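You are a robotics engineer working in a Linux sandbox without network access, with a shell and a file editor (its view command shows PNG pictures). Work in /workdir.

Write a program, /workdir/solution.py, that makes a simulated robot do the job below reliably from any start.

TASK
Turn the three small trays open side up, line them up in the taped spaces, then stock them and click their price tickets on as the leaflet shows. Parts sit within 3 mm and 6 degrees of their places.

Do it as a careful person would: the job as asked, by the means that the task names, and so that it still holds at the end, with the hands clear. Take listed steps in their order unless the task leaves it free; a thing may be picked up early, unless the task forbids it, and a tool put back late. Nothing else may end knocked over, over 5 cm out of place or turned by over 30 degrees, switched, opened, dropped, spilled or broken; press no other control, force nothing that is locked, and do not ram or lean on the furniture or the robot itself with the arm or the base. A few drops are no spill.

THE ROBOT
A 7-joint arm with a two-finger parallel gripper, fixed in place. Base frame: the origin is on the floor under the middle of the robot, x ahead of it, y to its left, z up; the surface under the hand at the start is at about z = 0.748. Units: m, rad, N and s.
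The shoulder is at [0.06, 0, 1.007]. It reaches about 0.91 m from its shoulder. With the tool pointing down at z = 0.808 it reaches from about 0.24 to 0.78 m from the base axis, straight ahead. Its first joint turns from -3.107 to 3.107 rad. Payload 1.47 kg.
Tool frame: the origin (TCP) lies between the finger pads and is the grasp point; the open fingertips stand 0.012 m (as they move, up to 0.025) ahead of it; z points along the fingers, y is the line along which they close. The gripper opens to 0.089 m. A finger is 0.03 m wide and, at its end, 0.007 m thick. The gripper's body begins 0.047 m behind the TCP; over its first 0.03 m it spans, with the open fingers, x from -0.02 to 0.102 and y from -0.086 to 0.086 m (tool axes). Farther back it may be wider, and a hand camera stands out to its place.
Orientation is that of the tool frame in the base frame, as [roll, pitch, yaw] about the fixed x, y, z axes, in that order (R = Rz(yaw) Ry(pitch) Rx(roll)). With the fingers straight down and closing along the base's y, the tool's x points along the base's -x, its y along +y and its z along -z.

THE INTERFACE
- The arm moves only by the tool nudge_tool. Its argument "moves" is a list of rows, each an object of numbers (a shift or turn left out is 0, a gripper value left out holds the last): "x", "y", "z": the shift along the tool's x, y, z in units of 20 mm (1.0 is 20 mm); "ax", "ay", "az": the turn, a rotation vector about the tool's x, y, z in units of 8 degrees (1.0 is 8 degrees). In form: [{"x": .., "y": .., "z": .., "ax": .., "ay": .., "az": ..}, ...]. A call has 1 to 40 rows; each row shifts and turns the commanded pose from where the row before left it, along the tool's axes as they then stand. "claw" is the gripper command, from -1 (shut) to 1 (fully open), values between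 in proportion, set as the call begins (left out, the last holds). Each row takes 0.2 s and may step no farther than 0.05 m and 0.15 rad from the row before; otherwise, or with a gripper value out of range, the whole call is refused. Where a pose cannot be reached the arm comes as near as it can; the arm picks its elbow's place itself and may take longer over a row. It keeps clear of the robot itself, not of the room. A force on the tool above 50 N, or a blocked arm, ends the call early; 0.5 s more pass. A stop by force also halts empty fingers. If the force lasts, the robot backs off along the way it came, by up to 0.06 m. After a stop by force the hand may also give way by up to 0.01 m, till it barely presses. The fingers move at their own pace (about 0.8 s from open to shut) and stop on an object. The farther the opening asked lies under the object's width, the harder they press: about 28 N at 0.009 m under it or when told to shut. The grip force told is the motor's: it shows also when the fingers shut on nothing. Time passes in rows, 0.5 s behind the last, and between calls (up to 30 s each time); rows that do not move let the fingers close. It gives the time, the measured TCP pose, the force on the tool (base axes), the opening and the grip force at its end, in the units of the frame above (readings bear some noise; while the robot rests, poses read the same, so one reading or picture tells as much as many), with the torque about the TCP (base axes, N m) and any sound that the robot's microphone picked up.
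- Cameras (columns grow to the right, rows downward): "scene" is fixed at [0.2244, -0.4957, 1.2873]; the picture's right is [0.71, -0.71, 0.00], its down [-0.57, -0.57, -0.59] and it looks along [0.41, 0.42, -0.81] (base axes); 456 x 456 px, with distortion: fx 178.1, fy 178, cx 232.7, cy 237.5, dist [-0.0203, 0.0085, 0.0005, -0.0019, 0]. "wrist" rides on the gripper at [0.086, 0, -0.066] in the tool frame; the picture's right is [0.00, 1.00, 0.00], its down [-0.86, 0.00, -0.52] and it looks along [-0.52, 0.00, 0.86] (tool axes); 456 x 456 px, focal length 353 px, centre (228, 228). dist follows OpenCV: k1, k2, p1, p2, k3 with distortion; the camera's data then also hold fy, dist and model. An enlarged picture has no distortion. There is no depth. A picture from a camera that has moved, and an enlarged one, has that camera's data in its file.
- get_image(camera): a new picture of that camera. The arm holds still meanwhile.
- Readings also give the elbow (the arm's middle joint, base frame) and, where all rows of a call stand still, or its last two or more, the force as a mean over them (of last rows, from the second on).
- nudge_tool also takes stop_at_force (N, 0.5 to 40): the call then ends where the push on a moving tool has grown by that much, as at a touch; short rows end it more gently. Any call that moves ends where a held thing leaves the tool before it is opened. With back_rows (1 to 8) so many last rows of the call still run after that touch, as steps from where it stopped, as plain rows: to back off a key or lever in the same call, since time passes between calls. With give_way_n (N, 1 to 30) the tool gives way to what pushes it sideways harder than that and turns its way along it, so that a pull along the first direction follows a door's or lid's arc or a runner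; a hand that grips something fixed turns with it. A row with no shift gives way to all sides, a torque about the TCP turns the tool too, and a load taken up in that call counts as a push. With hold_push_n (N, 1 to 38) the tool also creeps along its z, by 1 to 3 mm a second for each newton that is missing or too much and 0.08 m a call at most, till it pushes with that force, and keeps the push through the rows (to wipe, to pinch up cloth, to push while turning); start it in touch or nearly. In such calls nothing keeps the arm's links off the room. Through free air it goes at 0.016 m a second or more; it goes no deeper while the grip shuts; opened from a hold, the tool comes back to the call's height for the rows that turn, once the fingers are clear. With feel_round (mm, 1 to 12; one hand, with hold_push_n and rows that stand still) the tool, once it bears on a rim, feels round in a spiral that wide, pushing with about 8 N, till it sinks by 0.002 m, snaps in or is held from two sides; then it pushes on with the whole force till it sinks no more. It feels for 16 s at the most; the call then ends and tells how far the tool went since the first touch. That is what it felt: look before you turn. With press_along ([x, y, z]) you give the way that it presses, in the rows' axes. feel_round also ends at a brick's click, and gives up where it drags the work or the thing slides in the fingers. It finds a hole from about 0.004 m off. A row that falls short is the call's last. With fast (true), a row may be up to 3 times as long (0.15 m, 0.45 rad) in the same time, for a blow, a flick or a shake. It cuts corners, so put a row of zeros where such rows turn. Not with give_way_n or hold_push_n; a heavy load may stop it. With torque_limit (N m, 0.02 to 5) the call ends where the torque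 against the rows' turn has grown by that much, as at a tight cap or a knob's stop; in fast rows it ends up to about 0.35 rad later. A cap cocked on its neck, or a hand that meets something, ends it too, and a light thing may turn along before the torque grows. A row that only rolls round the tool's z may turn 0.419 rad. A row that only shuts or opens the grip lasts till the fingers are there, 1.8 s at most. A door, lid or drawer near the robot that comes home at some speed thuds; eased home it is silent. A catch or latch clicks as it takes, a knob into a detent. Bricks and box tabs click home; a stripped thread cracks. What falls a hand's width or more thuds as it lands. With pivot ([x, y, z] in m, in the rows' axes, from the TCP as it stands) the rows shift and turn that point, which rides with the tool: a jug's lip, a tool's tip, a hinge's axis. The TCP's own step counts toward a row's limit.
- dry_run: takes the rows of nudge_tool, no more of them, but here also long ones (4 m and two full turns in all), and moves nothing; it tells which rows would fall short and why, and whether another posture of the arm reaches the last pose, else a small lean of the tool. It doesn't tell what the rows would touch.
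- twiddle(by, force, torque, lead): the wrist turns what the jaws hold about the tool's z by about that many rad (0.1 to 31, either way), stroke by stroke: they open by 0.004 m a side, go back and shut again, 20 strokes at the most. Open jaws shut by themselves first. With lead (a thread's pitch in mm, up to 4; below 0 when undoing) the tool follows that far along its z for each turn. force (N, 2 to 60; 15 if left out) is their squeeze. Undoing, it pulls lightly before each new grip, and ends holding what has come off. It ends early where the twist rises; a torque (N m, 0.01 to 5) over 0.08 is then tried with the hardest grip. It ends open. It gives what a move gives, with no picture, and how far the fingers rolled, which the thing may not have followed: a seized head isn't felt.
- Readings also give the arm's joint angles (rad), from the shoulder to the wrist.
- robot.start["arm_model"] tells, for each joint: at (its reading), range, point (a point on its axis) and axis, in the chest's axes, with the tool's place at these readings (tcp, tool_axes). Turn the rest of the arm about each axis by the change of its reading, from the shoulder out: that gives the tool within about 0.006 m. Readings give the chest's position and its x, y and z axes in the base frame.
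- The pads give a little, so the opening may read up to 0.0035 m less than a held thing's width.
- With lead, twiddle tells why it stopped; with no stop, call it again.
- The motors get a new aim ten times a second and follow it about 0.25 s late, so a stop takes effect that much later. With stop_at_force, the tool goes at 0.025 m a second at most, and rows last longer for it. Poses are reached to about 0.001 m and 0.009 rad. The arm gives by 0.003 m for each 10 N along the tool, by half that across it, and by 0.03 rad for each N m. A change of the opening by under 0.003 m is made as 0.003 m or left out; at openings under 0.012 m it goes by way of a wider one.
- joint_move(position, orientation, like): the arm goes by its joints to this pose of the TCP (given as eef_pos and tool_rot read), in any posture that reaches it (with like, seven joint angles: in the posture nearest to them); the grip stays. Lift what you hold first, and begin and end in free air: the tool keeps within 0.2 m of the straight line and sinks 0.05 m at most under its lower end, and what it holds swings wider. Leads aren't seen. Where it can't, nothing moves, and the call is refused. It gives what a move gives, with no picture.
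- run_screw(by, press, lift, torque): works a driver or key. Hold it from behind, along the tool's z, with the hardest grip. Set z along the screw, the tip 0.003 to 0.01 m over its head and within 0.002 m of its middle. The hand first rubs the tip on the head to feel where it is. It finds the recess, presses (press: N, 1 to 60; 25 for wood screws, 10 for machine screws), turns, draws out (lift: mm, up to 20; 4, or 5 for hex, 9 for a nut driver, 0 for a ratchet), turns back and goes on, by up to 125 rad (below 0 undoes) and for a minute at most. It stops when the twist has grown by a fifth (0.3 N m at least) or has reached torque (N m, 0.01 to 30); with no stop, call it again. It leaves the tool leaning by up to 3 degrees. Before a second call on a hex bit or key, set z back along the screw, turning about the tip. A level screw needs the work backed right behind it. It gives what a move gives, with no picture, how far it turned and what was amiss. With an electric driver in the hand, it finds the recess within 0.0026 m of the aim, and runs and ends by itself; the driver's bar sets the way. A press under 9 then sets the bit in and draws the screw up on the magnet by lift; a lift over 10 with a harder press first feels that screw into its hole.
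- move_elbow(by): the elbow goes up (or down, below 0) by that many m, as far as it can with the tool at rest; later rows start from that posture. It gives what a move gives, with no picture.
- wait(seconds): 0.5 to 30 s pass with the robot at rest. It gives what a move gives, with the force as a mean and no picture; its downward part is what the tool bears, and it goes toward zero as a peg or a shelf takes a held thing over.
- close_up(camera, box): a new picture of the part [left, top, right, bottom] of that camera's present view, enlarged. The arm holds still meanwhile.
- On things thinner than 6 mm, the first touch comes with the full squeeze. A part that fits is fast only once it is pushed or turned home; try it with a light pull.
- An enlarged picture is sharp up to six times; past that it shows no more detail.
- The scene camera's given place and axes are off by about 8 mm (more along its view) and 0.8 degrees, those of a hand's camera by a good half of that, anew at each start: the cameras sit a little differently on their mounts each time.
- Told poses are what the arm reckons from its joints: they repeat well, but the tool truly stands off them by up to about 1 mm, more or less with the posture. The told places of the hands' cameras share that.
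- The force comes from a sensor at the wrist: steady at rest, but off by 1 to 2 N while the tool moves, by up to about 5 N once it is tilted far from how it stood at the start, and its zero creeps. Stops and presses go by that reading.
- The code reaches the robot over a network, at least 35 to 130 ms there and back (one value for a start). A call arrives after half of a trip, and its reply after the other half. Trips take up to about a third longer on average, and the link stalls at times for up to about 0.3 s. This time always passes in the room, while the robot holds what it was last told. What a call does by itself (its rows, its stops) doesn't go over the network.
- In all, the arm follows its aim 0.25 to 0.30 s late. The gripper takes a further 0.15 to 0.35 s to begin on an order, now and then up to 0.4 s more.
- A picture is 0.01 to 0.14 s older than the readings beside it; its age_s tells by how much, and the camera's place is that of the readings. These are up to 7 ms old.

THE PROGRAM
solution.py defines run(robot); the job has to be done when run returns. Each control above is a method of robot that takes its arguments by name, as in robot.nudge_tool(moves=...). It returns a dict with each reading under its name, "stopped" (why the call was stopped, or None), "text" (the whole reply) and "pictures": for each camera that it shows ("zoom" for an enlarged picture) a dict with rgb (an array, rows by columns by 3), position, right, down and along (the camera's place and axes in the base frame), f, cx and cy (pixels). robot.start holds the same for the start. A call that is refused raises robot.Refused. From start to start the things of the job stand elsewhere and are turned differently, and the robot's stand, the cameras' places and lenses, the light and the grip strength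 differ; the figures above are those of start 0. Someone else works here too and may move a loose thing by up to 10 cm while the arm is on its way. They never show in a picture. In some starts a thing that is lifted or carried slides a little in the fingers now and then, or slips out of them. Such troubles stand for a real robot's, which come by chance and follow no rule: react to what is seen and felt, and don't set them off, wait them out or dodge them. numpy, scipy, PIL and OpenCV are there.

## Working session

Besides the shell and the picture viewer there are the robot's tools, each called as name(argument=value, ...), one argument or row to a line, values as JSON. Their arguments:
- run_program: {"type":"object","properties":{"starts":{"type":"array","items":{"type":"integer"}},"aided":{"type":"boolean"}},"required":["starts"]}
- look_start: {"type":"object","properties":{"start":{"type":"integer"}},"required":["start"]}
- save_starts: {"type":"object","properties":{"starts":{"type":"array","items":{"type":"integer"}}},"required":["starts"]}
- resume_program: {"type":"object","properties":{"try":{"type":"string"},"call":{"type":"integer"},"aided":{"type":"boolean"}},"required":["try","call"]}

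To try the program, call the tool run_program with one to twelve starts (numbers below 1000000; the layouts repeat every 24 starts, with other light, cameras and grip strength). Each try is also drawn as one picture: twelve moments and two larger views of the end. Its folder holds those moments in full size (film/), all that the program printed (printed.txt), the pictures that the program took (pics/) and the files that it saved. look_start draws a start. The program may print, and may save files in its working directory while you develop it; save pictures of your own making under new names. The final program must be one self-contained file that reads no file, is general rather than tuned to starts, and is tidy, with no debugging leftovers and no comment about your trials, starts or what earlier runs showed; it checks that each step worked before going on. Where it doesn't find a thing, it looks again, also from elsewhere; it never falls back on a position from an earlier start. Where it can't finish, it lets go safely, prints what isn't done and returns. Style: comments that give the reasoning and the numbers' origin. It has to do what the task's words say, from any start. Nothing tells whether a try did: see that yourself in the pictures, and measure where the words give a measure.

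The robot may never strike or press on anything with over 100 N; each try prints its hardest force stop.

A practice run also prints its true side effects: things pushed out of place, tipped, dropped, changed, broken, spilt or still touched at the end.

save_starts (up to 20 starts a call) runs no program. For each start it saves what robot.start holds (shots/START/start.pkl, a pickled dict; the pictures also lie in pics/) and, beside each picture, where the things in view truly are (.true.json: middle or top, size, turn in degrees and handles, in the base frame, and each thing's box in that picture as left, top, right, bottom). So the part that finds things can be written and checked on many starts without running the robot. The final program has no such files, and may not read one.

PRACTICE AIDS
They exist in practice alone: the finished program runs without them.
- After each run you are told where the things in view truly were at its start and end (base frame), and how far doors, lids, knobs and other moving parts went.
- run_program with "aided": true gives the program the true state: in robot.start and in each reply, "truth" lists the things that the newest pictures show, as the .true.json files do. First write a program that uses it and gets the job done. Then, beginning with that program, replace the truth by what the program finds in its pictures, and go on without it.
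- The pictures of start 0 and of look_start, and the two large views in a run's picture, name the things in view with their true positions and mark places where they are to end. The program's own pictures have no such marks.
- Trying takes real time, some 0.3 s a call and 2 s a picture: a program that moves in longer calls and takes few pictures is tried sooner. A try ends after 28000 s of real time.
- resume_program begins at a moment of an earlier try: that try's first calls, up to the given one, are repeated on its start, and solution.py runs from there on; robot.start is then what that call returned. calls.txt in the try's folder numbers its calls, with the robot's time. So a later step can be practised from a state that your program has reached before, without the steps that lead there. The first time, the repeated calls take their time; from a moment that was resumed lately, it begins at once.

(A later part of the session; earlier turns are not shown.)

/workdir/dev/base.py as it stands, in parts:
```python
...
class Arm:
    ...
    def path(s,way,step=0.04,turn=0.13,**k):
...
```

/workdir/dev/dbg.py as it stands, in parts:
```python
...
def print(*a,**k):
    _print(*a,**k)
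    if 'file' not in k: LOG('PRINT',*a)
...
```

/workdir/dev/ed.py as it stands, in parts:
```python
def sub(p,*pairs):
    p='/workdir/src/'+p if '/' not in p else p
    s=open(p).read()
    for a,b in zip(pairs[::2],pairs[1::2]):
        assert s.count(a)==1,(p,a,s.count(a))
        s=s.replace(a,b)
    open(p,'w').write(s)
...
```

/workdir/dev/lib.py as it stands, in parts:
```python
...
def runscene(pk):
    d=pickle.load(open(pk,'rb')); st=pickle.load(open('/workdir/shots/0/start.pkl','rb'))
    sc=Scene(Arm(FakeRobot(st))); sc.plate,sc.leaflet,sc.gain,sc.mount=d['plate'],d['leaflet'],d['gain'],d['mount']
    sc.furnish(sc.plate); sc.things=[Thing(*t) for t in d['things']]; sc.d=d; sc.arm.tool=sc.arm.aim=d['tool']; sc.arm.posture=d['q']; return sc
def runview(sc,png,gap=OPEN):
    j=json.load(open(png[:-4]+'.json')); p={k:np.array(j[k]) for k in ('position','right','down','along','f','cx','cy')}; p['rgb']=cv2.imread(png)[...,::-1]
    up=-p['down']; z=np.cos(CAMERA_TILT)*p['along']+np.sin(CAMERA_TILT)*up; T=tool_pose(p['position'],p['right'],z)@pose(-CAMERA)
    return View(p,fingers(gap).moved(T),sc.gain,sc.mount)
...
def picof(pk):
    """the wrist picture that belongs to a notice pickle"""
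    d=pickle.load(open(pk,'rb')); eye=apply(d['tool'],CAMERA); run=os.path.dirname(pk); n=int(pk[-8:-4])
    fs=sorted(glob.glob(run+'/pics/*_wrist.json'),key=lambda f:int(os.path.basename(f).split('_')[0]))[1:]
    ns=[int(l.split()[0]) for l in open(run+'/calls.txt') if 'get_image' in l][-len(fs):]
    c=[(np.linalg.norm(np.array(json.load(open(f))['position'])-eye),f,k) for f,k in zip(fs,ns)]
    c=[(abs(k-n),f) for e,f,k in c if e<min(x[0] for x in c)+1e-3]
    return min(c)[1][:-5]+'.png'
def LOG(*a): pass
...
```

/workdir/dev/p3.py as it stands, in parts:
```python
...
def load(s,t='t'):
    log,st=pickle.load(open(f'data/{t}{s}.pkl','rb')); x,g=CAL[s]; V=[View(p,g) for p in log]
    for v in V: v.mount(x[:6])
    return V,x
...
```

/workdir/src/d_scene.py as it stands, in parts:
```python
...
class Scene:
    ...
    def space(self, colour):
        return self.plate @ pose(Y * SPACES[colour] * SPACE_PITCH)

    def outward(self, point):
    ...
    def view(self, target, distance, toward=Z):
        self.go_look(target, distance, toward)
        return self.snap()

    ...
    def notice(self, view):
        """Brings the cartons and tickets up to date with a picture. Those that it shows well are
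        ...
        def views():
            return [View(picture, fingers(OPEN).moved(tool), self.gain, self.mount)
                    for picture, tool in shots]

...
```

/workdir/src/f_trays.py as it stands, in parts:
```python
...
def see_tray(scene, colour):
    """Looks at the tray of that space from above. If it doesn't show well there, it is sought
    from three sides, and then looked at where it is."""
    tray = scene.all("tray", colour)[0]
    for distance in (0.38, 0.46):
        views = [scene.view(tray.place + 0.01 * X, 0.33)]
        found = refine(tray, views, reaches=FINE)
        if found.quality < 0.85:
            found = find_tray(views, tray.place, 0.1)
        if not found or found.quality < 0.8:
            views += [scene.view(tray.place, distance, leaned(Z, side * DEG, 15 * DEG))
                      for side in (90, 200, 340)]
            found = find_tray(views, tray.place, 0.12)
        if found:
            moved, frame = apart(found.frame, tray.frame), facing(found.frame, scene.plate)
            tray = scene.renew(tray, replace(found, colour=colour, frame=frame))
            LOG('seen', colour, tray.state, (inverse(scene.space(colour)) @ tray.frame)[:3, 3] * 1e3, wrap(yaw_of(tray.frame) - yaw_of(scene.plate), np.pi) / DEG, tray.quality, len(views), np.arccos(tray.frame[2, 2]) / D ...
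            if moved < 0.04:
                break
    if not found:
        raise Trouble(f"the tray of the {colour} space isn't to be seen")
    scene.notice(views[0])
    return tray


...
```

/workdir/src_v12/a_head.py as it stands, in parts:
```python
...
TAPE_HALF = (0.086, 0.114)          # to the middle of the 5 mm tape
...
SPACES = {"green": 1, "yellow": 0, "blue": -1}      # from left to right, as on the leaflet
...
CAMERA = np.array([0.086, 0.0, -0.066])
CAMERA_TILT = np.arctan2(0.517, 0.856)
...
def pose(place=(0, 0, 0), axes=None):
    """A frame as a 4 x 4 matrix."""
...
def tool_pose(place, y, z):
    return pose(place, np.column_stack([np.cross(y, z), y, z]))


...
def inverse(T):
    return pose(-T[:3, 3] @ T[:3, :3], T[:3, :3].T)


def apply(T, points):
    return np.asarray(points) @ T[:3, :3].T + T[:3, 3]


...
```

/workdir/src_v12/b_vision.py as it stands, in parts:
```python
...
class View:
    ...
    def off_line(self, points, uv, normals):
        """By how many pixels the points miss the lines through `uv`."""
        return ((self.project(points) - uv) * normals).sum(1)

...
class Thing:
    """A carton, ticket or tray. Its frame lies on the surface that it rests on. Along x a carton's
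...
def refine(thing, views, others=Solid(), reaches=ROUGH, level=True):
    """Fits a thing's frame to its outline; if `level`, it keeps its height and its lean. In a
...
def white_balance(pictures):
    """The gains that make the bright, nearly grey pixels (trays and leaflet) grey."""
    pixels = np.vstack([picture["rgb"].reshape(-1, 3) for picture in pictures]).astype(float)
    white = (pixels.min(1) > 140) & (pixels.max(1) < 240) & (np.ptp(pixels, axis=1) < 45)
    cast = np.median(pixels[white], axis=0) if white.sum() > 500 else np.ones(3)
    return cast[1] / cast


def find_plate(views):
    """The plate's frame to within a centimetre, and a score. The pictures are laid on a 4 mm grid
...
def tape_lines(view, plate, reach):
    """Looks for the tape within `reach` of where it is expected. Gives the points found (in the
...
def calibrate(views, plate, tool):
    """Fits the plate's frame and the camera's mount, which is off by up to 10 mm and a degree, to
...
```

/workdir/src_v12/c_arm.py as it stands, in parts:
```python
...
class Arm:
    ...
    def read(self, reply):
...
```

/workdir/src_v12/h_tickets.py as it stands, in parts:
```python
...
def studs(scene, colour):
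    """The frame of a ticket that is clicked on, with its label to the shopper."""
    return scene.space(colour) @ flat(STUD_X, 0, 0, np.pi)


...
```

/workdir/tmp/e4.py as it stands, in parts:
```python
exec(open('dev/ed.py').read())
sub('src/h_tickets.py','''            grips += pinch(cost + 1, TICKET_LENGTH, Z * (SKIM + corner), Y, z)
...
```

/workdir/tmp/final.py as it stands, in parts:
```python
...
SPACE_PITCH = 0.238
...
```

View /workdir/tmp/a.png

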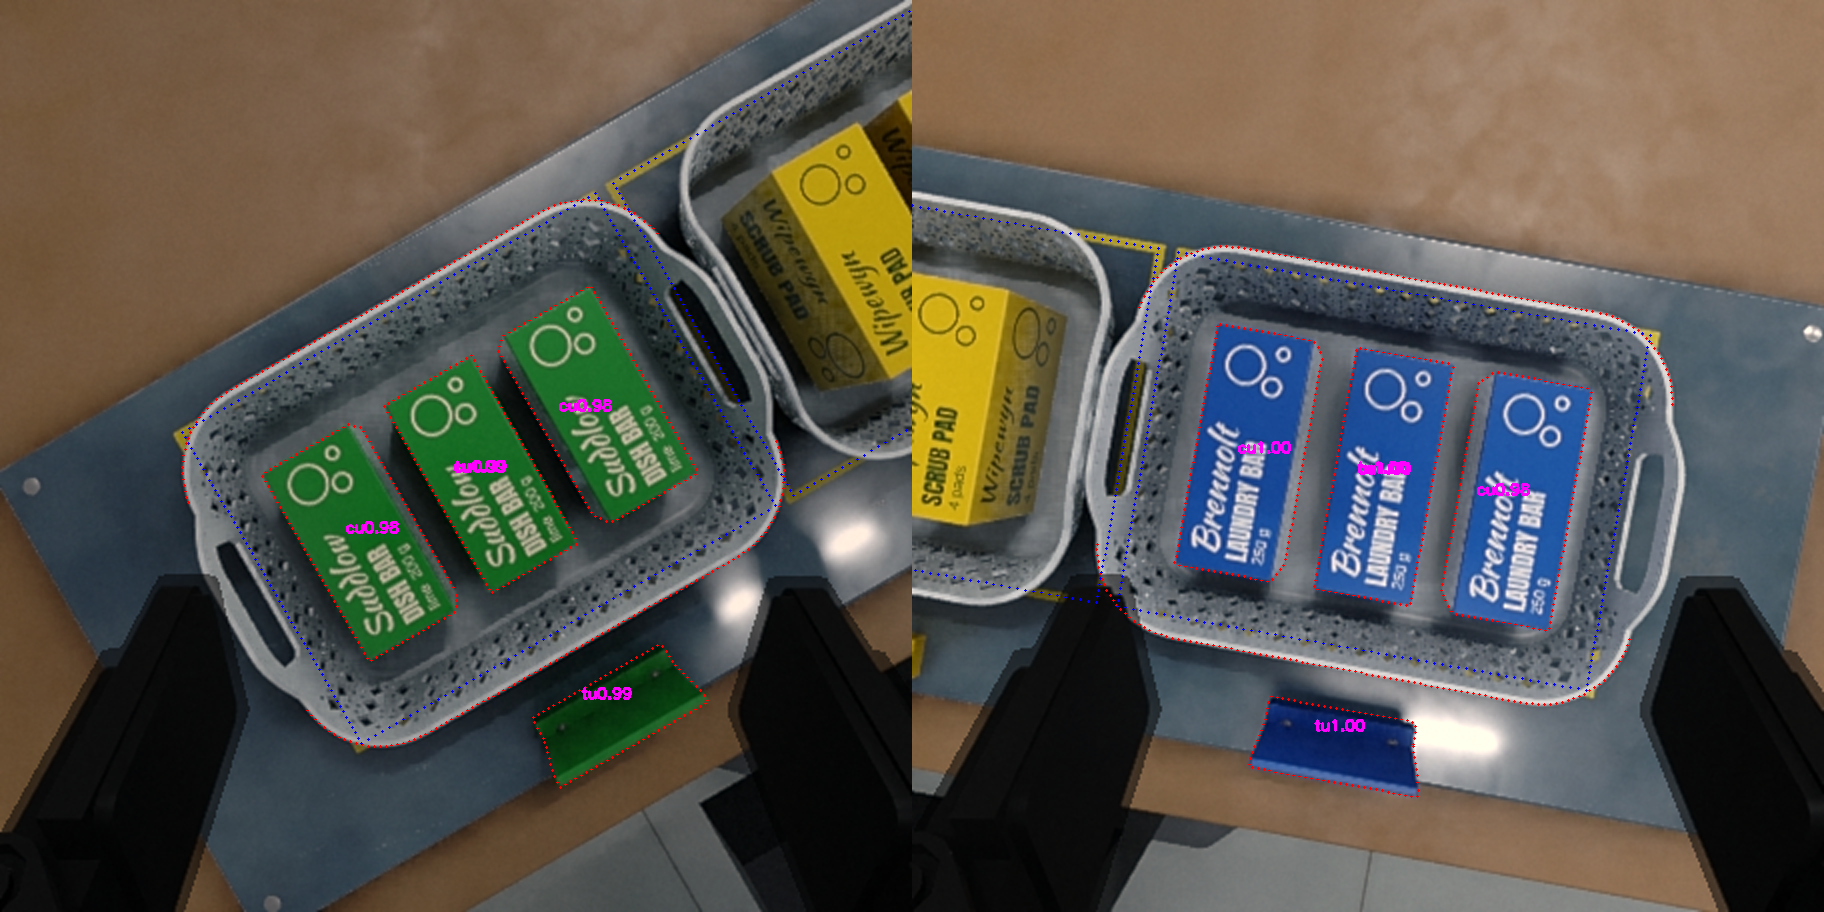

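View /workdir/runs/076_start174/film.png

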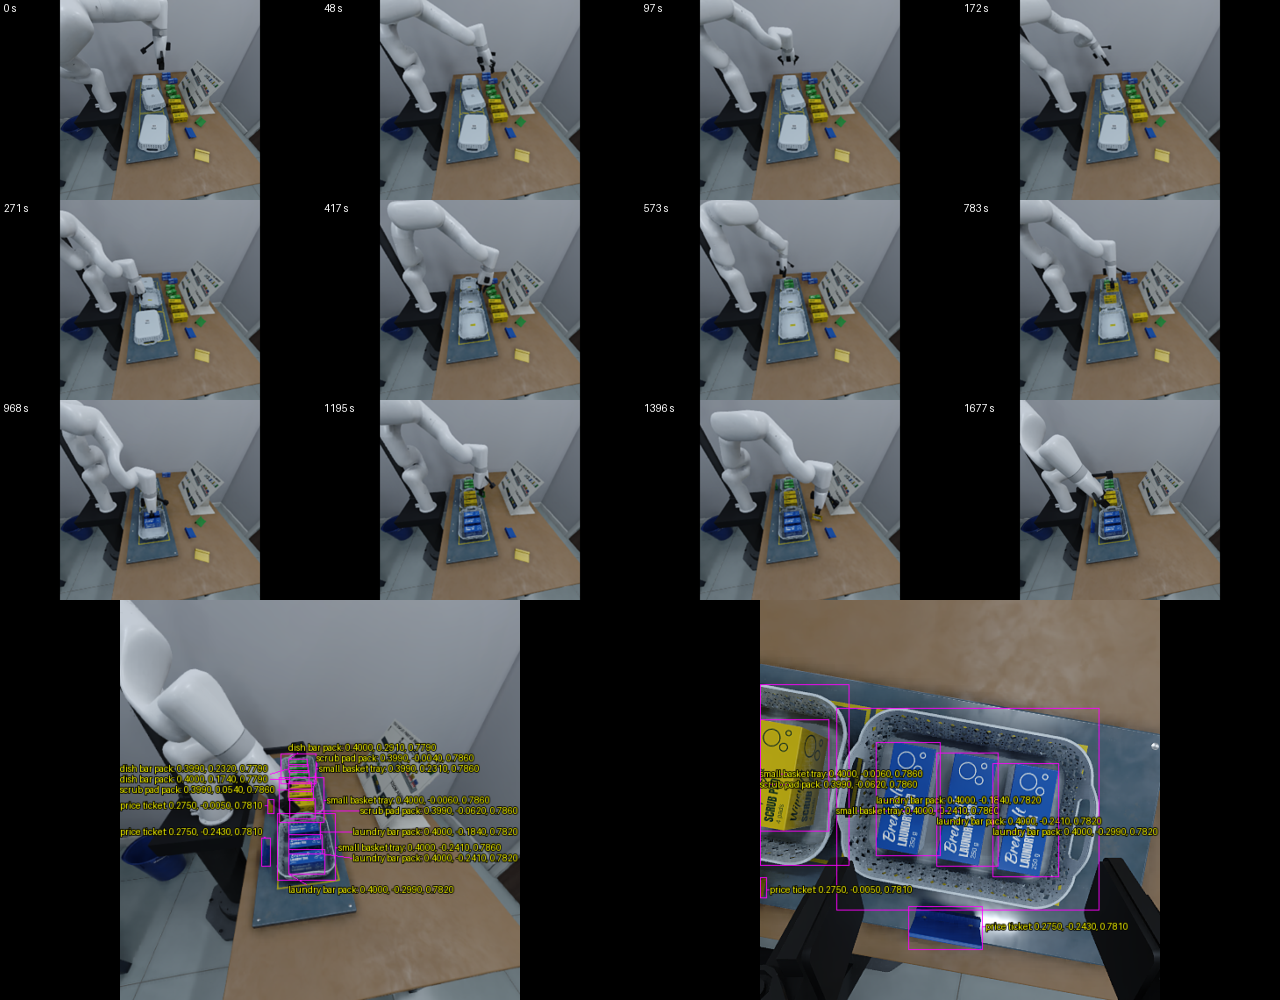

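```bash
cd /workdir && sed -n '/^def find_plate/,/^def find_leaflet/p' src/b_vision.py; sed -n '/^TAPE\|^def tape/,+14p' src/b_vision.py | head -40; sed -n 1,60p src/d_scene.py; grep -n "\.space(" src/*.py | cut -c1-130
```

```text
def find_plate(views):
    """The plate's frame to within a centimetre, and a score. The pictures are laid on a 4 mm grid
    and searched for the plate's outline (not brown inside, brown outside) and the tape's lines."""
    cell = 0.004
    grid = lattice(np.arange(0.1, 0.8, cell), np.arange(-0.9, 0.9, cell), PLATE_TOP)
    brown, yellow = (np.float32(mean_of([view.at(view.masks[name] - 0.5, grid) for view in views]))
                     for name in ("bench", "yellow"))
    yellow -= cv2.blur(yellow, (7, 7))
    dx, dy = np.meshgrid(np.arange(-60, 61) * cell, np.arange(-130, 131) * cell, indexing="ij")
    best = (-np.inf, None)
    for yaw in np.arange(-15, 16) * DEG:
        u, v = np.cos(yaw) * dx + np.sin(yaw) * dy, np.cos(yaw) * dy - np.sin(yaw) * dx
        out = np.maximum(np.abs(u - PLATE_MIDDLE) - PLATE_HALF[0], np.abs(v) - PLATE_HALF[1])
        border = np.sign(out) * (np.abs(out) < 0.02)
        v = v - np.clip(np.round(v / SPACE_PITCH), -1, 1) * SPACE_PITCH
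        lines = np.abs(np.maximum(np.abs(u) - TAPE_HALF[0], np.abs(v) - TAPE_HALF[1])) < 0.003
        score = 2 * sum(cv2.filter2D(image, -1, np.float32(kernel / np.abs(kernel).sum()),
                                     borderType=cv2.BORDER_CONSTANT)
                        for image, kernel in ((brown, border), (yellow, 1.0 * lines)))
        at = np.unravel_index(score.argmax(), score.shape)
        if score[at] > best[0]:
            best = (score[at], flat(*grid[at], yaw))
    return best


def tape_points():
    """Points on the tape's middle lines, the lines' directions, and whether two lines run there,
    10 mm apart, between two spaces."""
    points = [((side * TAPE_HALF[0], k * SPACE_PITCH + y, 0.0), Y, False)
              for k in SPACES.values() for side in (-1, 1) for y in np.arange(-0.104, 0.105, 0.008)]
    points += [((x, side * y, 0.0), X, double) for side in (-1, 1)
               for y, double in ((SPACE_PITCH + TAPE_HALF[1], False), (SPACE_PITCH / 2, True))
               for x in np.arange(-0.076, 0.077, 0.004)]
    return [np.array(column) for column in zip(*points)]


def finger_edges(views, tool):
    """The open fingertips' edges in the first view, taken at that tool pose: points, their pixel
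    places and normals. In the mean of all views the fingers are sharp and all else is grey."""
    mean, found = np.mean([view.rgb for view in views], axis=(0, 3)), []
    for (start, end, outward), side in product(FINGER_EDGES, ((1, 1, 1), (1, -1, 1))):
        at = apply(tool, np.linspace(start, end, 5) * side)
        uv = views[0].project(at)
        normal = unit(uv[-1] - uv[0])[::-1] * (1, -1)
        outside = views[0].project(apply(tool, (start + 1e-3 * outward) * side))
        normal *= np.sign((outside - uv[0]) @ normal)
        places = uv[:, None] + np.arange(-60, 61)[:, None] / 4 * normal
        best = np.nan_to_num(slope(sample(mean, places)))[:, 12:-12].argmax(1) + 12
        found.append((at, places[np.arange(5), best], np.tile(normal, (5, 1))))
    return [np.vstack(column) for column in zip(*found)]


def tape_lines(view, plate, reach):
    """Looks for the tape within `reach` of where it is expected. Gives the points found (in the
    plate's frame), their pixel places and the lines' normals in the picture."""
    points, along, double = tape_points()
    steps = np.arange(-reach - 0.010, reach + 0.010, 0.00025)
    uv = view.project(apply(plate, points[:, None] + steps[:, None] * np.cross(along, Z)[:, None]))
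    profile = sample(view.rgb[..., :2].min(2) - view.rgb[..., 2], uv)
    # A line shows as a rise in yellow 2.5 mm (10 steps) before its middle and a fall as far behind.
    change = gaussian_filter1d(np.nan_to_num(profile), 3, axis=1, order=1)
    flanks = np.array([np.roll(change, 10, 1), -np.roll(change, -10, 1)])
    flanks = np.vstack([np.where(double[:, None], np.roll(flanks, k, 2), flanks)
                        for k in (-20, 20)])[..., 40:-40]
    best, rows = flanks.sum(0).argmax(1), np.arange(len(points))
    good = (np.isfinite(profile).all(1) & (flanks[:, rows, best].min(0) > 1.2)
            & (best > 0) & (best < flanks.shape[2] - 1))
    way = view.project(apply(plate, points + 1e-3 * along)) - view.project(apply(plate, points))
    return points[good], uv[rows, best + 40][good], (unit(way)[:, ::-1] * (1, -1))[good]


def calibrate(views, plate, tool):
    """Fits the plate's frame and the camera's mount, which is off by up to 10 mm and a degree, to
    the tape as seen from all sides and, once that is close, to the fingertips as well (`tool` is
    the first view's). Gives both and the median miss in pixels."""
    def placed(x):
        for view in views:
            view.remount(x[:6])
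        return flat(*x[6:])

    def misses(x):      # the mount is held lightly to its told accuracy
        plate = placed(x)
        on_tape = [view.off_line(apply(plate, at), *line) for view, at, *line in tape]
        on_tips = [] if rough else views[0].off_line(*tips)
        return np.concatenate([*on_tape, on_tips, x[:3] / 0.013, x[3:6] / 0.03])

    x = np.r_[np.zeros(6), plate[:3, 3], yaw_of(plate)]
    for reach in (0.015, 0.008, 0.004, 0.003, 0.003):
        plate, rough = placed(x), reach > 0.005
        tape = [(view, *tape_lines(view, plate, reach)) for view in views]
        count = sum(len(at) for _, at, _, _ in tape)
        if count < 150:
            return plate, x[:6], np.inf
        if not rough:       # thirty points against thousands: they count twenty times
            tips = [np.tile(column, (20, 1)) for column in finger_edges(views, tool)]
        fit = least_squares(misses, x, loss="soft_l1" if rough else "cauchy",
                            f_scale=1.0 if rough else 0.4, x_scale=0.01)
        x = fit.x
    return placed(x), x[:6], np.median(np.abs(fit.fun[:count]))


def find_leaflet(views, plate):
def tape_points():
    """Points on the tape's middle lines, the lines' directions, and whether two lines run there,
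    10 mm apart, between two spaces."""
    points = [((side * TAPE_HALF[0], k * SPACE_PITCH + y, 0.0), Y, False)
              for k in SPACES.values() for side in (-1, 1) for y in np.arange(-0.104, 0.105, 0.008)]
    points += [((x, side * y, 0.0), X, double) for side in (-1, 1)
               for y, double in ((SPACE_PITCH + TAPE_HALF[1], False), (SPACE_PITCH / 2, True))
               for x in np.arange(-0.076, 0.077, 0.004)]
    return [np.array(column) for column in zip(*points)]


def finger_edges(views, tool):
    """The open fingertips' edges in the first view, taken at that tool pose: points, their pixel
    places and normals. In the mean of all views the fingers are sharp and all else is grey."""
    mean, found = np.mean([view.rgb for view in views], axis=(0, 3)), []
def tape_lines(view, plate, reach):
    """Looks for the tape within `reach` of where it is expected. Gives the points found (in the
    plate's frame), their pixel places and the lines' normals in the picture."""
    points, along, double = tape_points()
    steps = np.arange(-reach - 0.010, reach + 0.010, 0.00025)
    uv = view.project(apply(plate, points[:, None] + steps[:, None] * np.cross(along, Z)[:, None]))
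    profile = sample(view.rgb[..., :2].min(2) - view.rgb[..., 2], uv)
    # A line shows as a rise in yellow 2.5 mm (10 steps) before its middle and a fall as far behind.
    change = gaussian_filter1d(np.nan_to_num(profile), 3, axis=1, order=1)
    flanks = np.array([np.roll(change, 10, 1), -np.roll(change, -10, 1)])
    flanks = np.vstack([np.where(double[:, None], np.roll(flanks, k, 2), flanks)
                        for k in (-20, 20)])[..., 40:-40]
    best, rows = flanks.sum(0).argmax(1), np.arange(len(points))
    good = (np.isfinite(profile).all(1) & (flanks[:, rows, best].min(0) > 1.2)
            & (best > 0) & (best < flanks.shape[2] - 1))
# --------------------------------------------------------------------------------- the scene

def viewpoint(target, toward, distance, side):
    """The tool's pose with the camera at `distance` from the target, in the direction `toward`,
    and standing out from the hand toward `side`."""
    up = unit(side - toward * (side @ toward))
    z = np.sin(CAMERA_TILT) * up - np.cos(CAMERA_TILT) * toward
    T = tool_pose(target + distance * toward, np.cross(up, toward), z)
    return T @ pose(-CAMERA)


def leaned(direction, azimuth, angle):
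    return turn(np.cross(Z, heading(azimuth)) * angle) @ direction


def over(point, frame, middle, half):
    """Whether a point is over a rectangle that has its middle on the frame's x axis."""
    return (np.abs(apply(inverse(frame), point)[:2] - (middle, 0)) < half).all()


# The usual ways to rest, each with the turn about the frame's z that tells it from the others.
RESTS = {"carton": [("up", 0)], "ticket": [("up", 0), ("lying", 0), ("lying", np.pi)]}
# How deep a thing is gripped, and so how far it may slide down in the fingers and still be held.
SAG = {"carton": 0.020, "ticket": 0.035}


class Scene:
    """What is known of the bench, and how the hand gets about over it and looks at it."""

    def __init__(self, arm):
        self.arm, self.things = arm, []
        self.gain, self.mount = np.ones(3), np.zeros(6)
        self.plate = self.leaflet = None
        self.clicked = set()        # the colours of the tickets that have held against a pull
        self.surveyed = False       # things that turn up after that may have fallen anyhow
        self.taken = None           # what has been picked up and not put down
        self.strays = []            # the colours and places that the last picture left unexplained
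        self.failures, self.rng = 0, np.random.default_rng(0)
        self.botched = []           # the tool's poses at which taking or putting has just failed
        # Until the plate is found, the hand keeps over everything that may stand on the bench.
        self.ground = Solid.of(((0.2, -1, 0), (1.2, 1, PLATE_TOP + 0.08)))
        self.walls = Solid.of(((0.66, -1, 0), (1.2, 1, PLATE_TOP + 0.27)))
        shoulder = arm.model.shoulder
        self.column = Solid.of((shoulder - (0.07, 0.07, 0.4), shoulder + 0.07))

    # What stands where

    def solids(self, *but):
        return sum((thing.solid for thing in self.things if thing not in but), Solid())

    def obstacles(self, *but):
        return self.ground + self.walls + self.column + self.solids(*but)

    def stock(self):
        """The room that the trays' cartons take up, or will."""
        (a, b, _), solid = TRAY_RIM, Solid()
        for tray in self.all("tray"):
            top = TRAY_FLOOR + CARTON[tray.colour][2]
            solid += Solid.of(((-a, -b, 0), (a, b, top))).moved(tray.frame)
        return solid
src/d_scene.py:449:            middle = self.space(colour)[:3, 3]
src/d_scene.py:452:            self.things.append(replace(tray or Thing("tray", colour, "down", self.space(colour)),
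src/f_trays.py:35:            LOG('seen', colour, tray.state, (inverse(scene.space(colour)) @ tray.frame)[:3, 3] * 1e3, wrap(yaw_o
src/f_trays.py:226:    return scene.space(colour) @ pose((STAGE_X, 0.010 * SPACES[colour], 0))
src/f_trays.py:246:        flip_tray(scene, tray, scene.space(colour))
src/f_trays.py:257:        elif near(tray.frame, scene.space(colour), max(aim, eased), 1.2):
src/f_trays.py:260:            shift_tray(scene, tray, scene.space(colour))
src/g_cartons.py:25:    tray, space = scene.all("tray", colour)[0], scene.space(colour)
src/h_tickets.py:67:    return scene.space(colour) @ flat(STUD_X, 0, 0, np.pi)
src/i_mishaps.py:144:    tray, aside = scene.all("tray", colour)[0], scene.space(colour) @ pose(0.05 * np.sign(y) * Y)
```

```bash
cd /workdir && cat > tmp/z4.py <<'EOF'
exec(open('dev/lib.py').read())
def tape_shift(view, plate):
    at, uv, normals = tape_lines(view, plate, 0.004)
    def misses(x): return np.r_[view.off_line(apply(plate, at + (*x, 0)), uv, normals), x / 0.003]
    fit = least_squares(misses, np.zeros(2), loss="cauchy", f_scale=0.4, x_scale=0.001)
    ok=np.abs(fit.fun[:-2])<0.6; alongy=np.abs(np.abs(at[:,0])-TAPE_HALF[0])<1e-6
    return fit.x, int((ok&alongy).sum()), int((ok&~alongy).sum())
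out={}
for run in sorted(glob.glob(sys.argv[1])):
    js=sorted(glob.glob(run+'/pics/*_wrist.json'),key=lambda f:int(os.path.basename(f).split('_')[0]))[1:]
    ns=[int(l.split()[0]) for l in open(run+'/calls.txt') if 'get_image' in l][-len(js):]
    sc=runscene('runs/075_start152/n0076.pkl'); sc.things=[]; sc.mount=np.zeros(6)
    sc.gain=white_balance([{'rgb':cv2.imread(f[:-5]+'.png')[...,::-1]} for f in js[:3]])
    V=[runview(sc,f[:-5]+'.png') for f in js[:8]]
    score,pl=find_plate(V[:3]); j=json.load(open(js[0])); z=np.cos(CAMERA_TILT)*np.array(j['along'])-np.sin(CAMERA_TILT)*np.array(j['down'])
    pl,m,miss=calibrate(V,pl,tool_pose(np.array(j['position']),np.array(j['right']),z)@pose(-CAMERA))
    sc.plate,sc.mount=pl,m; rec={c:[] for c in SPACES}
    for n,f in list(zip(ns,js))[16:]:
        j=json.load(open(f)); eye=np.array(j['position']); al=np.array(j['along']); d=(pl[2,3]-eye[2])/al[2]; p=eye+d*al
        for c in SPACES:
            if np.linalg.norm((p-sc.space(c)[:3,3])[:2])<0.07 and 0.3<d<0.41:
                v=runview(sc,f[:-5]+'.png'); x,a,b=tape_shift(v,pl); tk=None
                if f in js[-3:]:
                    t=refine(Thing('ticket',c,'up',studs(sc,c)),[v],reaches=(0.004,0.0015,0.001))
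                    if t.quality>0.8: tk=(apply(inverse(pl),t.place)-apply(inverse(pl),studs(sc,c)[:3,3]))[:2]*1e3
                rec[c].append((n,x*1e3,a,b,tk,round(np.degrees(np.arctan2(-j['down'][1],-j['down'][0]))),apply(inverse(sc.space(c)),p)[0]*1e3))
    out[run]=(pl,rec)
    print(run[5:],round(miss,2),flush=True)
pickle.dump(out,open(sys.argv[2],'wb'))
EOF
(python tmp/z4.py 'runs/076*' tmp/z4a.pkl >/dev/null & python tmp/z4.py 'runs/074*' tmp/z4b.pkl >/dev/null; wait); python - <<'EOF'
import pickle,numpy as np
np.set_printoptions(precision=1,suppress=True)
D=pickle.load(open('/workdir/tmp/z4a.pkl','rb'))
for run in ['runs/076_start174','runs/076_start176']:
    pl,rec=D[run]; print(run,pl[:3,3]*1e3)
    for c,R in rec.items():
        for r in R: print('  ',c,*r[:-1],round(r[-1]))
EOF
```

```text
runs/076_start174 [400.9  -4.1 756.7]
   green 63 [-0.   0.5] 40 15 None 90 16
   green 75 [-0.9  1.4] 45 20 None -30 -21
   green 78 [-1.1  2. ] 55 21 None 9 -31
   green 83 [-0.1  1.1] 39 13 None 129 -32
   green 87 [0.  0.8] 56 14 None 52 -31
   green 104 [-0.5  1.6] 34 7 None 10 36
   green 115 [-0.7  1.4] 35 24 None -30 -21
   green 176 [-0.6  1.6] 35 48 None -30 -22
   green 195 [-0.8  2.2] 9 1 None -30 9
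   green 225 [-0.5  2.2] 8 1 None -30 8
   green 239 [ 0.2 -0. ] 11 0 None 90 10
   green 294 [0.  1.7] 11 1 None 90 10
   green 323 [-0.6  0.6] 9 1 None -30 10
   green 354 [-0.5  0.6] 9 3 None -30 8
   green 383 [-0.6  0.6] 7 1 None -30 9
   green 413 [-0.6  0.7] 9 3 None -30 8
   green 440 [-0.5  1.1] 8 4 None -30 9
   green 1132 [-0.6  1.4] 9 2 [-0.8  1.6] -30 8
   yellow 135 [ 0.3 -0.8] 51 30 None 90 31
   yellow 148 [0.6 0.1] 49 10 None 90 -21
   yellow 151 [ 0.6 -0.3] 49 19 None 90 -20
   yellow 173 [-0.3 -0. ] 13 0 None -70 10
   yellow 242 [0.1 0. ] 19 0 None 90 9
   yellow 254 [0.1 0. ] 13 0 None 90 8
   yellow 443 [-0.1 -0. ] 11 0 None -70 8
   yellow 457 [-0.1 -0. ] 14 0 None 90 9
   yellow 487 [-0.5 -0. ] 12 0 None -70 9
   yellow 518 [-0.3 -0. ] 11 0 None -70 8
   yellow 550 [-0.   0.4] 11 3 None -70 9
   yellow 1135 [-0.3  0.6] 12 2 [-0.3  0.8] -70 9
   blue 119 [-0.2 -0.3] 25 39 None -70 15
   blue 132 [-0.3 -1.6] 45 39 None 50 -23
   blue 200 [ 0.2 -1.3] 31 39 None 10 -21
   blue 221 [-0.3 -1.7] 8 14 None -110 9
   blue 257 [-0.4 -2.7] 5 3 None 10 9
   blue 269 [ 0.  -1.4] 6 2 None 10 9
   blue 555 [-0.8 -1.6] 4 2 None 10 9
   blue 593 [-0.5 -1.4] 4 2 None 10 10
   blue 643 [-1.2 -1. ] 9 1 None 10 9
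   blue 681 [-1.1 -0. ] 7 1 None 10 9
   blue 1140 [-1.6 -1.2] 10 1 [-0.7 -1.3] 10 8
runs/076_start176 [399.3  96.5 755.9]
   green 61 [0.  0.2] 35 23 None 50 6
   green 72 [ 0.5 -0.2] 34 47 None 10 -21
   green 134 [ 0.2 -0.4] 31 47 None 10 -20
   green 154 [-0.   0.2] 9 1 None 10 11
   green 183 [0.1 0.9] 6 1 None 10 11
   green 217 [ 0.1 -0. ] 7 0 None 10 11
   green 245 [0.2 0.7] 11 1 None 10 11
   green 281 [-0.1  0.7] 9 1 None 10 11
   green 316 [-0.5  1.7] 18 1 None 90 10
   green 345 [-0.4  1.4] 14 1 None 90 10
   green 360 [-0.3  1.7] 16 1 None 90 11
   green 375 [-0.1  0.8] 15 1 None 90 11
   green 415 [-0.2  0.9] 12 1 None 10 11
   green 523 [ 0.1 -0. ] 11 1 None 10 11
   green 1030 [0.2 0.5] 8 1 [ 0.5 -0.2] 10 11
   yellow 93 [-0.2  0.2] 52 40 None 90 5
   yellow 106 [-0.2  0.3] 52 22 None 90 -21
   yellow 109 [-0.2  0.3] 52 22 None 90 -21
   yellow 131 [ 0.2 -0. ] 18 0 None -70 10
   yellow 188 [-0.1  0. ] 20 0 None 90 9
   yellow 200 [-0.1  0.9] 16 1 None 90 10
   yellow 286 [-0.3 -0. ] 17 0 None 90 9
   yellow 420 [-0.2  0.7] 16 1 None 90 9
   yellow 451 [-0.2  0. ] 17 0 None 90 9
   yellow 481 [0.2 0. ] 16 0 None 90 9
   yellow 498 [-0.   0.7] 16 1 None 90 10
   yellow 528 [-0.3  0.2] 21 5 None 90 10
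   yellow 544 [-0.4  0.2] 17 5 None 130 8
   yellow 562 [-0.1  0.1] 18 5 None 90 8
   yellow 1035 [-0.1 -0. ] 18 7 [-0.1  0. ] 90 9
   blue 77 [-0.   0.4] 42 18 None 50 -6
   blue 90 [-0.1  0.4] 38 22 None 50 -22
   blue 159 [-0.2  0. ] 36 47 None 50 -21
   blue 180 [-0.3  0.1] 4 1 None -110 8
   blue 203 [-0.1  0.4] 8 2 None 50 7
   blue 289 [0.2 0.4] 7 2 None 50 9
   blue 531 [-0.1  0.1] 7 2 None 50 9
   blue 565 [0.2 0.3] 8 2 None 50 7
   blue 600 [0.2 0.3] 9 2 None 50 9
   blue 637 [0.1 0.4] 8 2 None 50 9
   blue 678 [0.2 0.3] 7 2 None 50 9
   blue 695 [0.2 0.3] 8 2 None 50 10
   blue 1038 [0.2 0.2] 7 1 [0.7 0.3] 50 10
```

```bash
cd /workdir && (python tmp/z4.py 'runs/073*' tmp/z4c.pkl >/dev/null & python tmp/z4.py 'runs/072*' tmp/z4d.pkl >/dev/null; wait); cat > tmp/z5.py <<'EOF'
import pickle,glob,numpy as np
np.set_printoptions(precision=2,suppress=True)
D={}
for f in glob.glob('/workdir/tmp/z4?.pkl'): D.update(pickle.load(open(f,'rb')))
def none(R): return np.zeros(2)
def last(R,k=15):
    g=[r[1] for r in R if min(r[2],r[3])>=k]; return g[-1] if g else np.zeros(2)
def mean(R,k=15):
    g=[r[1] for r in R if min(r[2],r[3])>=k]; return np.mean(g,0) if g else np.zeros(2)
def pooled(R):
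    R=[r for r in R if r[0]<200]; w=np.array([(r[2],r[3]) for r in R],float); return (np.array([r[1] for r in R])*w).sum(0)/(w.sum(0)+5)
def pooledall(R):
    w=np.array([(r[2],r[3]) for r in R[:-1]],float); return (np.array([r[1] for r in R[:-1]])*w).sum(0)/(w.sum(0)+5)
def same(R): return R[-1][1]
for f in (none,last,mean,pooled,pooledall,same):
    E=np.array([R[-1][4]-f(R) for pl,rec in D.values() for c,R in rec.items() if R and R[-1][4] is not None]); m=E.mean(0); e=np.linalg.norm(E-m,axis=1)
    print(f.__name__,len(E),'mean',m,'std',E.std(0),'pct',np.percentile(e,[50,90,97,100]))
print(sum(not any(min(r[2],r[3])>=15 for r in R) for pl,rec in D.values() for R in rec.values()))
EOF
python tmp/z5.py
```

```text
none 138 mean [0.13 0.  ] std [0.36 0.37] pct [0.34 0.77 1.11 1.85]
last 138 mean [0.12 0.1 ] std [0.39 0.33] pct [0.35 0.72 1.24 2.  ]
mean 138 mean [0.12 0.08] std [0.34 0.31] pct [0.33 0.63 0.82 1.66]
pooled 138 mean [0.11 0.06] std [0.33 0.31] pct [0.31 0.61 0.88 1.59]
pooledall 138 mean [ 0.14 -0.04] std [0.32 0.35] pct [0.35 0.69 1.02 1.52]
same 138 mean [ 0.22 -0.55] std [0.32 0.78] pct [0.7  1.34 1.47 1.91]
0
```

```bash
cd /workdir && cat >> tmp/z5.py <<'EOF'
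rows=[(max(np.linalg.norm(R[-1][4]),np.linalg.norm(R[-1][4]-pooled(R))),run[5:],c,R[-1][4],pooled(R),R[-1][1],R[-1][2:4]) for run,(pl,rec) in D.items() for c,R in rec.items() if R and R[-1][4] is not None]
for r in sorted(rows,key=lambda r:-r[0])[:16]: print(*r[1:])
P=np.array([pooled(R) for pl,rec in D.values() for R in rec.values()]); print(np.percentile(np.linalg.norm(P,axis=1),[50,90,97,100]))
EOF
python tmp/z5.py | tail -17
```

```text
076_start174 green [-0.82  1.59] [-0.49  1.35] [-0.62  1.39] (9, 2)
072_start90 blue [ 1.51 -0.22] [ 0.14 -1.26] [ 0.07 -1.01] (13, 1)
076_start174 yellow [-0.31  0.84] [ 0.41 -0.45] [-0.29  0.59] (12, 2)
072_start90 green [ 0.96 -1.03] [-0.38 -0.47] [ 0.21 -0.46] (9, 1)
076_start174 blue [-0.65 -1.28] [-0.23 -0.85] [-1.58 -1.18] (10, 1)
072_start90 yellow [ 0.85 -0.76] [-0.24 -0.03] [ 0.29 -0.  ] (10, 0)
074_start154 green [0.04 1.12] [0.38 0.73] [0.24 1.15] (10, 3)
073_start151 green [ 0.52 -0.92] [-0.26 -0.51] [ 0.05 -0.7 ] (9, 1)
074_start159 green [-0.51  0.86] [-0.24  0.61] [-0.29  1.58] (14, 2)
074_start152 blue [-0.33 -0.95] [ 0.05 -1.17] [-0.09 -1.39] (8, 1)
076_start169 blue [0.82 0.48] [0.21 0.3 ] [0.21 1.56] (15, 13)
072_start144 blue [0.02 0.73] [ 0.03 -0.21] [-0.27  2.73] (16, 8)
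074_start152 green [-0.81  0.29] [-0.41  0.18] [-0.41  0.66] (5, 2)
073_start143 blue [ 0.52 -0.18] [-0.03  0.44] [-0.46  0.91] (15, 12)
072_start92 green [ 0.41 -0.71] [ 0.07 -0.29] [0.18 0.  ] (8, 0)
074_start155 green [ 0.68 -0.41] [ 0.66 -0.17] [0.43 0.94] (9, 1)
[0.26 0.62 0.87 1.44]
```

```bash
cd /workdir && (python tmp/z4.py 'runs/071*' tmp/z4e.pkl >/dev/null & python tmp/z4.py 'runs/070*' tmp/z4f.pkl >/dev/null; wait); cat >> tmp/z5.py <<'EOF'
print('----')
def prior(R,k=15,p=1):
    g=[r[1] for r in R if min(r[2],r[3])>=k and r[0]<230]; return np.sum(g,0)/(len(g)+p) if g else np.zeros(2)
for name,f in (('none',none),('p0',lambda R:prior(R,15,0)),('p1',prior),('k20',lambda R:prior(R,20,1)),('k20p0',lambda R:prior(R,20,0)),('k10',lambda R:prior(R,10,0))):
    E=np.array([R[-1][4]-f(R) for pl,rec in D.values() for c,R in rec.items() if R and R[-1][4] is not None]); m=E.mean(0); e=np.linalg.norm(E-m,axis=1)
    print(name,len(E),'mean',m,'std',E.std(0),'pct',np.percentile(e,[50,90,97,99,100]), 'y only',np.percentile(np.abs(E[:,1]),[90,97,99,100]))
S=np.array([r[1]-prior(R,15,0) for pl,rec in D.values() for R in rec.values() for r in R if min(r[2],r[3])>=15]); print(len(S),np.percentile(np.linalg.norm(S,axis=1),[50,90,99,100]))
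print([(run[5:],c,r[0],r[1],r[2:4]) for run,(pl,rec) in D.items() for c,R in rec.items() for r in R if min(r[2],r[3])>=15 and r[0]>=230][:20])
EOF
python tmp/z5.py | sed -n '/----/,$p' | cut -c1-1500
```

```text
----
none 204 mean [ 0.11 -0.01] std [0.37 0.37] pct [0.34 0.84 1.12 1.41 1.85] y only [0.6  0.95 1.18 1.59]
p0 204 mean [0.12 0.04] std [0.33 0.32] pct [0.33 0.66 0.98 1.43 1.69] y only [0.46 0.74 1.1  1.38]
p1 204 mean [0.12 0.03] std [0.32 0.3 ] pct [0.3  0.63 0.95 1.35 1.53] y only [0.48 0.67 0.96 1.2 ]
k20 204 mean [0.12 0.03] std [0.32 0.3 ] pct [0.3  0.63 0.95 1.34 1.53] y only [0.49 0.67 0.96 1.25]
k20p0 204 mean [0.12 0.05] std [0.34 0.33] pct [0.33 0.66 0.98 1.43 1.75] y only [0.48 0.74 1.1  1.66]
k10 204 mean [0.11 0.03] std [0.33 0.32] pct [0.34 0.66 0.97 1.43 1.7 ] y only [0.46 0.76 1.1  1.29]
701 [0.18 0.41 0.88 1.61]
[('074_start163', 'blue', 823, array([-0.02, -0.34]), (24, 40)), ('074_start163', 'blue', 1078, array([ 0.24, -0.31]), (18, 40)), ('076_start175', 'yellow', 503, array([-0.19, -0.02]), (18, 27)), ('071_start69', 'blue', 250, array([0.03, 0.08]), (32, 46)), ('071_start78', 'yellow', 896, array([-0.65,  0.67]), (18, 16)), ('071_start83', 'blue', 579, array([ 0.09, -0.34]), (17, 39)), ('071_start85', 'blue', 622, array([0.14, 0.03]), (33, 15)), ('071_start85', 'blue', 627, array([-0.09,  0.85]), (36, 15)), ('071_start85', 'blue', 639, array([0.07, 0.06]), (15, 39)), ('072_start144', 'blue', 704, array([-0.14, -0.65]), (23, 37)), ('072_start88', 'blue', 1239, array([-0.17, -0.65]), (24, 34)), ('072_start89', 'blue', 577, array([ 0.1 , -0.14]), (21, 36)), ('072_start93', 'green', 291, array([0.34, 0.46]), (35, 47)), ('072_start93', 'yellow', 230, array([0.22, 0.04]), (45, 20)), ('072_start93', 'yellow', 233, array([0.25, 0.31]), (47, 20)),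 ('072_start93', 'yellow', 244, array([0.45, 0.1 ]), (44, 19)), ('072_start93', 'yellow', 255, array([0.42, 0.13]), (46, 19)), ('072_start93', 'yellow', 267, array([0.24, 0.13]), (45, 21)), ('072_start93', 'blue', 314, array([-0.21,  0.44]), (31, 42)), ('072_start94', 'blue', 1084, array([-0.75, -0.36]), (19, 39))]
```

```bash
cd /workdir && cp -r src src_v13 && python - <<'EOF'
exec(open('dev/ed.py').read())
sub('src/b_vision.py','''def find_leaflet(views, plate):''','''def tape_shift(view, plate):
    """How far from its place on the plate the tape shows in one view. Gives None unless 15 points
    agree on that along the plate, and 15 across it."""
    def misses(x):      # in pixels; a weak pull holds what the lines leave free
        return np.r_[view.off_line(apply(plate, at + (*x, 0)), *lines), x / 0.003]

    at, *lines = tape_lines(view, plate, 0.004)
    fit = least_squares(misses, np.zeros(2), loss="cauchy", f_scale=0.4, x_scale=0.001)
    across = np.abs(at[np.abs(fit.fun[:-2]) < 0.6, 0]) < TAPE_HALF[0]
    return np.r_[fit.x, 0] if min(across.sum(), (~across).sum()) >= 15 else None


def find_leaflet(views, plate):''')
sub('src/d_scene.py','''        self.plate = self.leaflet = None
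''','''        self.plate = self.leaflet = None
        self.sightings = {colour: [np.zeros(3)] for colour in SPACES}   # shifts of a space's tape
''','''        return self.plate @ pose(Y * SPACES[colour] * SPACE_PITCH)
''','''        """Told poses may err by a millimetre or more, and differently at the plate's two ends. So
        a space is put where its own tape has shown, on average, from above it."""
        shift = np.mean(self.sightings[colour], axis=0)
        return self.plate @ pose(Y * SPACES[colour] * SPACE_PITCH + shift)
''')
sub('src/f_trays.py','''    scene.notice(views[0])
    return tray
''','''    shift = tape_shift(views[0], scene.plate)
    if shift is not None:
        scene.sightings[colour].append(shift)
        LOG('tape', colour, shift * 1e3)
    scene.notice(views[0])
    return tray
''')
EOF
cat > tmp/z6.py <<'EOF'
exec(open('dev/lib.py').read())
for run in ('runs/075_start152','runs/073_start150'):
  for pk in sorted(glob.glob(run+'/n*.pkl'))[4:26]:
    sc=runscene(pk); v=runview(sc,picof(pk),round(sc.d['gap'],3)); t=time.time(); s=tape_shift(v,sc.plate); print(pk[-8:-4],None if s is None else s*1e3,round(time.time()-t,3),end=' | ')
  print(sc.space('green')[:3,3])
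EOF
python tmp/z6.py; python dev/final.py tmp/final.py; awk '{printf "%s:%s ", $1, substr($4,1,1)}' runs/076_start169/calls.txt | cut -c4300-6500
```

```text
0054 [0.29 0.01 0.  ] 0.042 | 0057 None 0.029 | 0061 [ 0.45 -0.41  0.  ] 0.023 | 0071 [-0.31  0.24  0.  ] 0.021 | 0076 [-0.02 -1.31  0.  ] 0.016 | 0088 [-0.2  -1.45  0.  ] 0.015 | 0091 [ 0.2  -0.92  0.  ] 0.028 | 0103 [ 0.13 -0.9   0.  ] 0.03 | 0106 [ 0.24 -0.74  0.  ] 0.043 | 0128 None 0.018 | 0131 [-0.26  0.3   0.  ] 0.015 | 0151 None 0.018 | 0156 [-0.03 -1.28  0.  ] 0.016 | 0177 None 0.022 | 0180 None 0.018 | 0185 None 0.016 | 0197 None 0.014 | 0200 None 0.018 | 0212 None 0.016 | 0248 None 0.015 | 0251 None 0.028 | 0289 None 0.029 | [0.4  0.33 0.76]
0055 None 0.015 | 0058 None 0.016 | 0062 [ 0.01 -0.37  0.  ] 0.016 | 0075 [0.08 0.29 0.  ] 0.017 | 0079 [ 0.01 -0.04  0.  ] 0.018 | 0092 [-0.27 -0.38  0.  ] 0.016 | 0095 [ 0.03 -0.59  0.  ] 0.016 | 0108 [ 0.03 -0.75  0.  ] 0.015 | 0111 [-0.03 -0.54  0.  ] 0.015 | 0133 None 0.016 | 0136 [-0.01  0.05  0.  ] 0.015 | 0155 None 0.016 | 0158 [ 0.38 -0.01  0.  ] 0.016 | 0177 None 0.016 | 0181 None 0.015 | 0195 None 0.016 | 0207 None 0.016 | 0210 None 0.017 | 0222 None 0.014 | 0225 None 0.015 | 0237 None 0.016 | 0242 None 0.016 | [0.4  0.23 0.76]
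2591 lines; over 100: 0 max 100
long get_bearings 47
:j 736:j 737:j 738:n 739:n 740:n 741:n 742:n 743:n 744:n 745:j 746:j 747:w 748:g 749:j 750:w 751:g 752:j 753:j 754:j 755:w 756:g 757:j 758:j 759:j 760:j 761:w 762:g 763:j 764:n 765:w 766:g 767:n 768:n 769:n 770:n 771:n 772:j 773:j 774:j 775:j 776:j 777:j 778:j 779:j 780:j 781:j 782:j 783:j 784:j 785:j 786:n 787:n 788:n 789:n 790:n 791:n 792:n 793:n 794:n 795:n 796:n 797:n 798:n 799:n 800:n 801:n 802:n 803:n 804:n 805:n 806:n 807:n 808:j 809:w 810:g 811:j 812:w 813:g 814:j 815:n 816:w 817:g 818:j 819:j 820:w 821:g 822:j 823:j 824:j 825:w 826:g 827:j 828:w 829:g 830:j 831:w 832:g 833:j 834:j 835:j 836:w 837:g 838:w 839:n 840:j 841:w 842:g 843:j 844:w 845:g 846:j 847:w 848:g 849:j 850:j 851:j 852:w 853:g 854:j 855:j 856:j 857:j 858:w 859:g 860:n 861:n 862:n 863:n 864:n 865:j 866:j 867:j 868:j 869:n 870:n 871:n 872:n 873:n 874:n 875:j 876:j 877:w 878:g 879:j 880:w 881:g 882:j 883:w 884:g 885:j 886:j 887:w 888:g 889:j 890:j 891:j 892:j 893:j 894:w 895:g 896:n 897:n 898:n 899:n 900:n 901:j 902:j 903:j 904:j 905:j 906:j 907:j 908:j 909:j 910:j 911:n 912:n 913:n 914:n 915:n 916:n 917:j 918:j 919:w 920:g 921:j 922:w 923:g 924:j 925:w 926:g 927:j 928:j 929:w 930:g 931:j 932:n 933:w 934:g 935:n 936:n 937:n 938:n 939:n 940:j 941:j 942:j 943:j 944:j 945:j 946:j 947:j 948:j 949:j 950:j 951:j 952:n 953:n 954:n 955:n 956:n 957:n 958:n 959:n 960:n 961:n 962:n 963:n 964:n 965:n 966:n 967:n 968:n 969:n 970:n 971:n 972:n 973:j 974:j 975:w 976:g 977:j 978:w 979:g 980:j 981:w 982:g 983:j 984:j 985:w 986:g 987:j 988:w 989:g 990:j 991:w 992:g 993:j 994:w 995:g 996:j 997:j 998:w 999:g 1000:j 1001:j 1002:w 1003:g 1004:n 1005:n 1006:n 1007:n 1008:n 1009:j 1010:j 1011:j 1012:j 1013:j 1014:j 1015:n 1016:n 1017:n 1018:n 1019:n 1020:n 1021:j 1022:w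 1023:g 1024:j 1025:w 1026:g 1027:j 1028:w 1029:g 1030:j 1031:j 1032:w 1033:g 1034:j 1035:j 1036:j 1037:j 1038:w 1039:g 1040:n 1041:n 1042:n 1043:n 1044:n 1045:j 1046:j 1047:j 1048:j 1049:j 1050:j 1051:j 1052:j 1053:j 1054:n 1055:n 1056:n 1057:n 1058:n 1059:n 1060:n 1061:j 1062:j 1063:w 1064:g 1065:j 1066:w 1067:g 1068:j 1069:j 1070:j 1071:w 1072:g 1073:j 1074:j 1075:j 1076:j 1077:w 1078:g 1079:j 1080:n 1081:w 1082:g 1083:n 1084:n 1085:n 1086:n 1087:
```

```bash
cd /workdir && python dev/final.py && cp solution.py tmp/final_077.py && diff tmp/final_076.py solution.py
```

```text
2591 lines; over 100: 0 max 100
long get_bearings 47
891a892,903
> def tape_shift(view, plate):
>     """How far from its place on the plate the tape shows in one view. Gives None unless 15 points
>     agree on that along the plate, and 15 across it."""
>     def misses(x):      # in pixels; a weak pull holds what the lines leave free
>         return np.r_[view.off_line(apply(plate, at + (*x, 0)), *lines), x / 0.003]
> 
>     at, *lines = tape_lines(view, plate, 0.004)
>     fit = least_squares(misses, np.zeros(2), loss="cauchy", f_scale=0.4, x_scale=0.001)
>     across = np.abs(at[np.abs(fit.fun[:-2]) < 0.6, 0]) < TAPE_HALF[0]
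>     return np.r_[fit.x, 0] if min(across.sum(), (~across).sum()) >= 15 else None
> 
> 
1126a1139
>         self.sightings = {colour: [np.zeros(3)] for colour in SPACES}   # shifts of a space's tape
1171c1184,1187
<         return self.plate @ pose(Y * SPACES[colour] * SPACE_PITCH)
---
>         """Told poses may err by a millimetre or more, and differently at the plate's two ends. So
>         a space is put where its own tape has shown, on average, from above it."""
>         shift = np.mean(self.sightings[colour], axis=0)
>         return self.plate @ pose(Y * SPACES[colour] * SPACE_PITCH + shift)
1847a1864,1866
>     shift = tape_shift(views[0], scene.plate)
>     if shift is not None:
>         scene.sightings[colour].append(shift)
```

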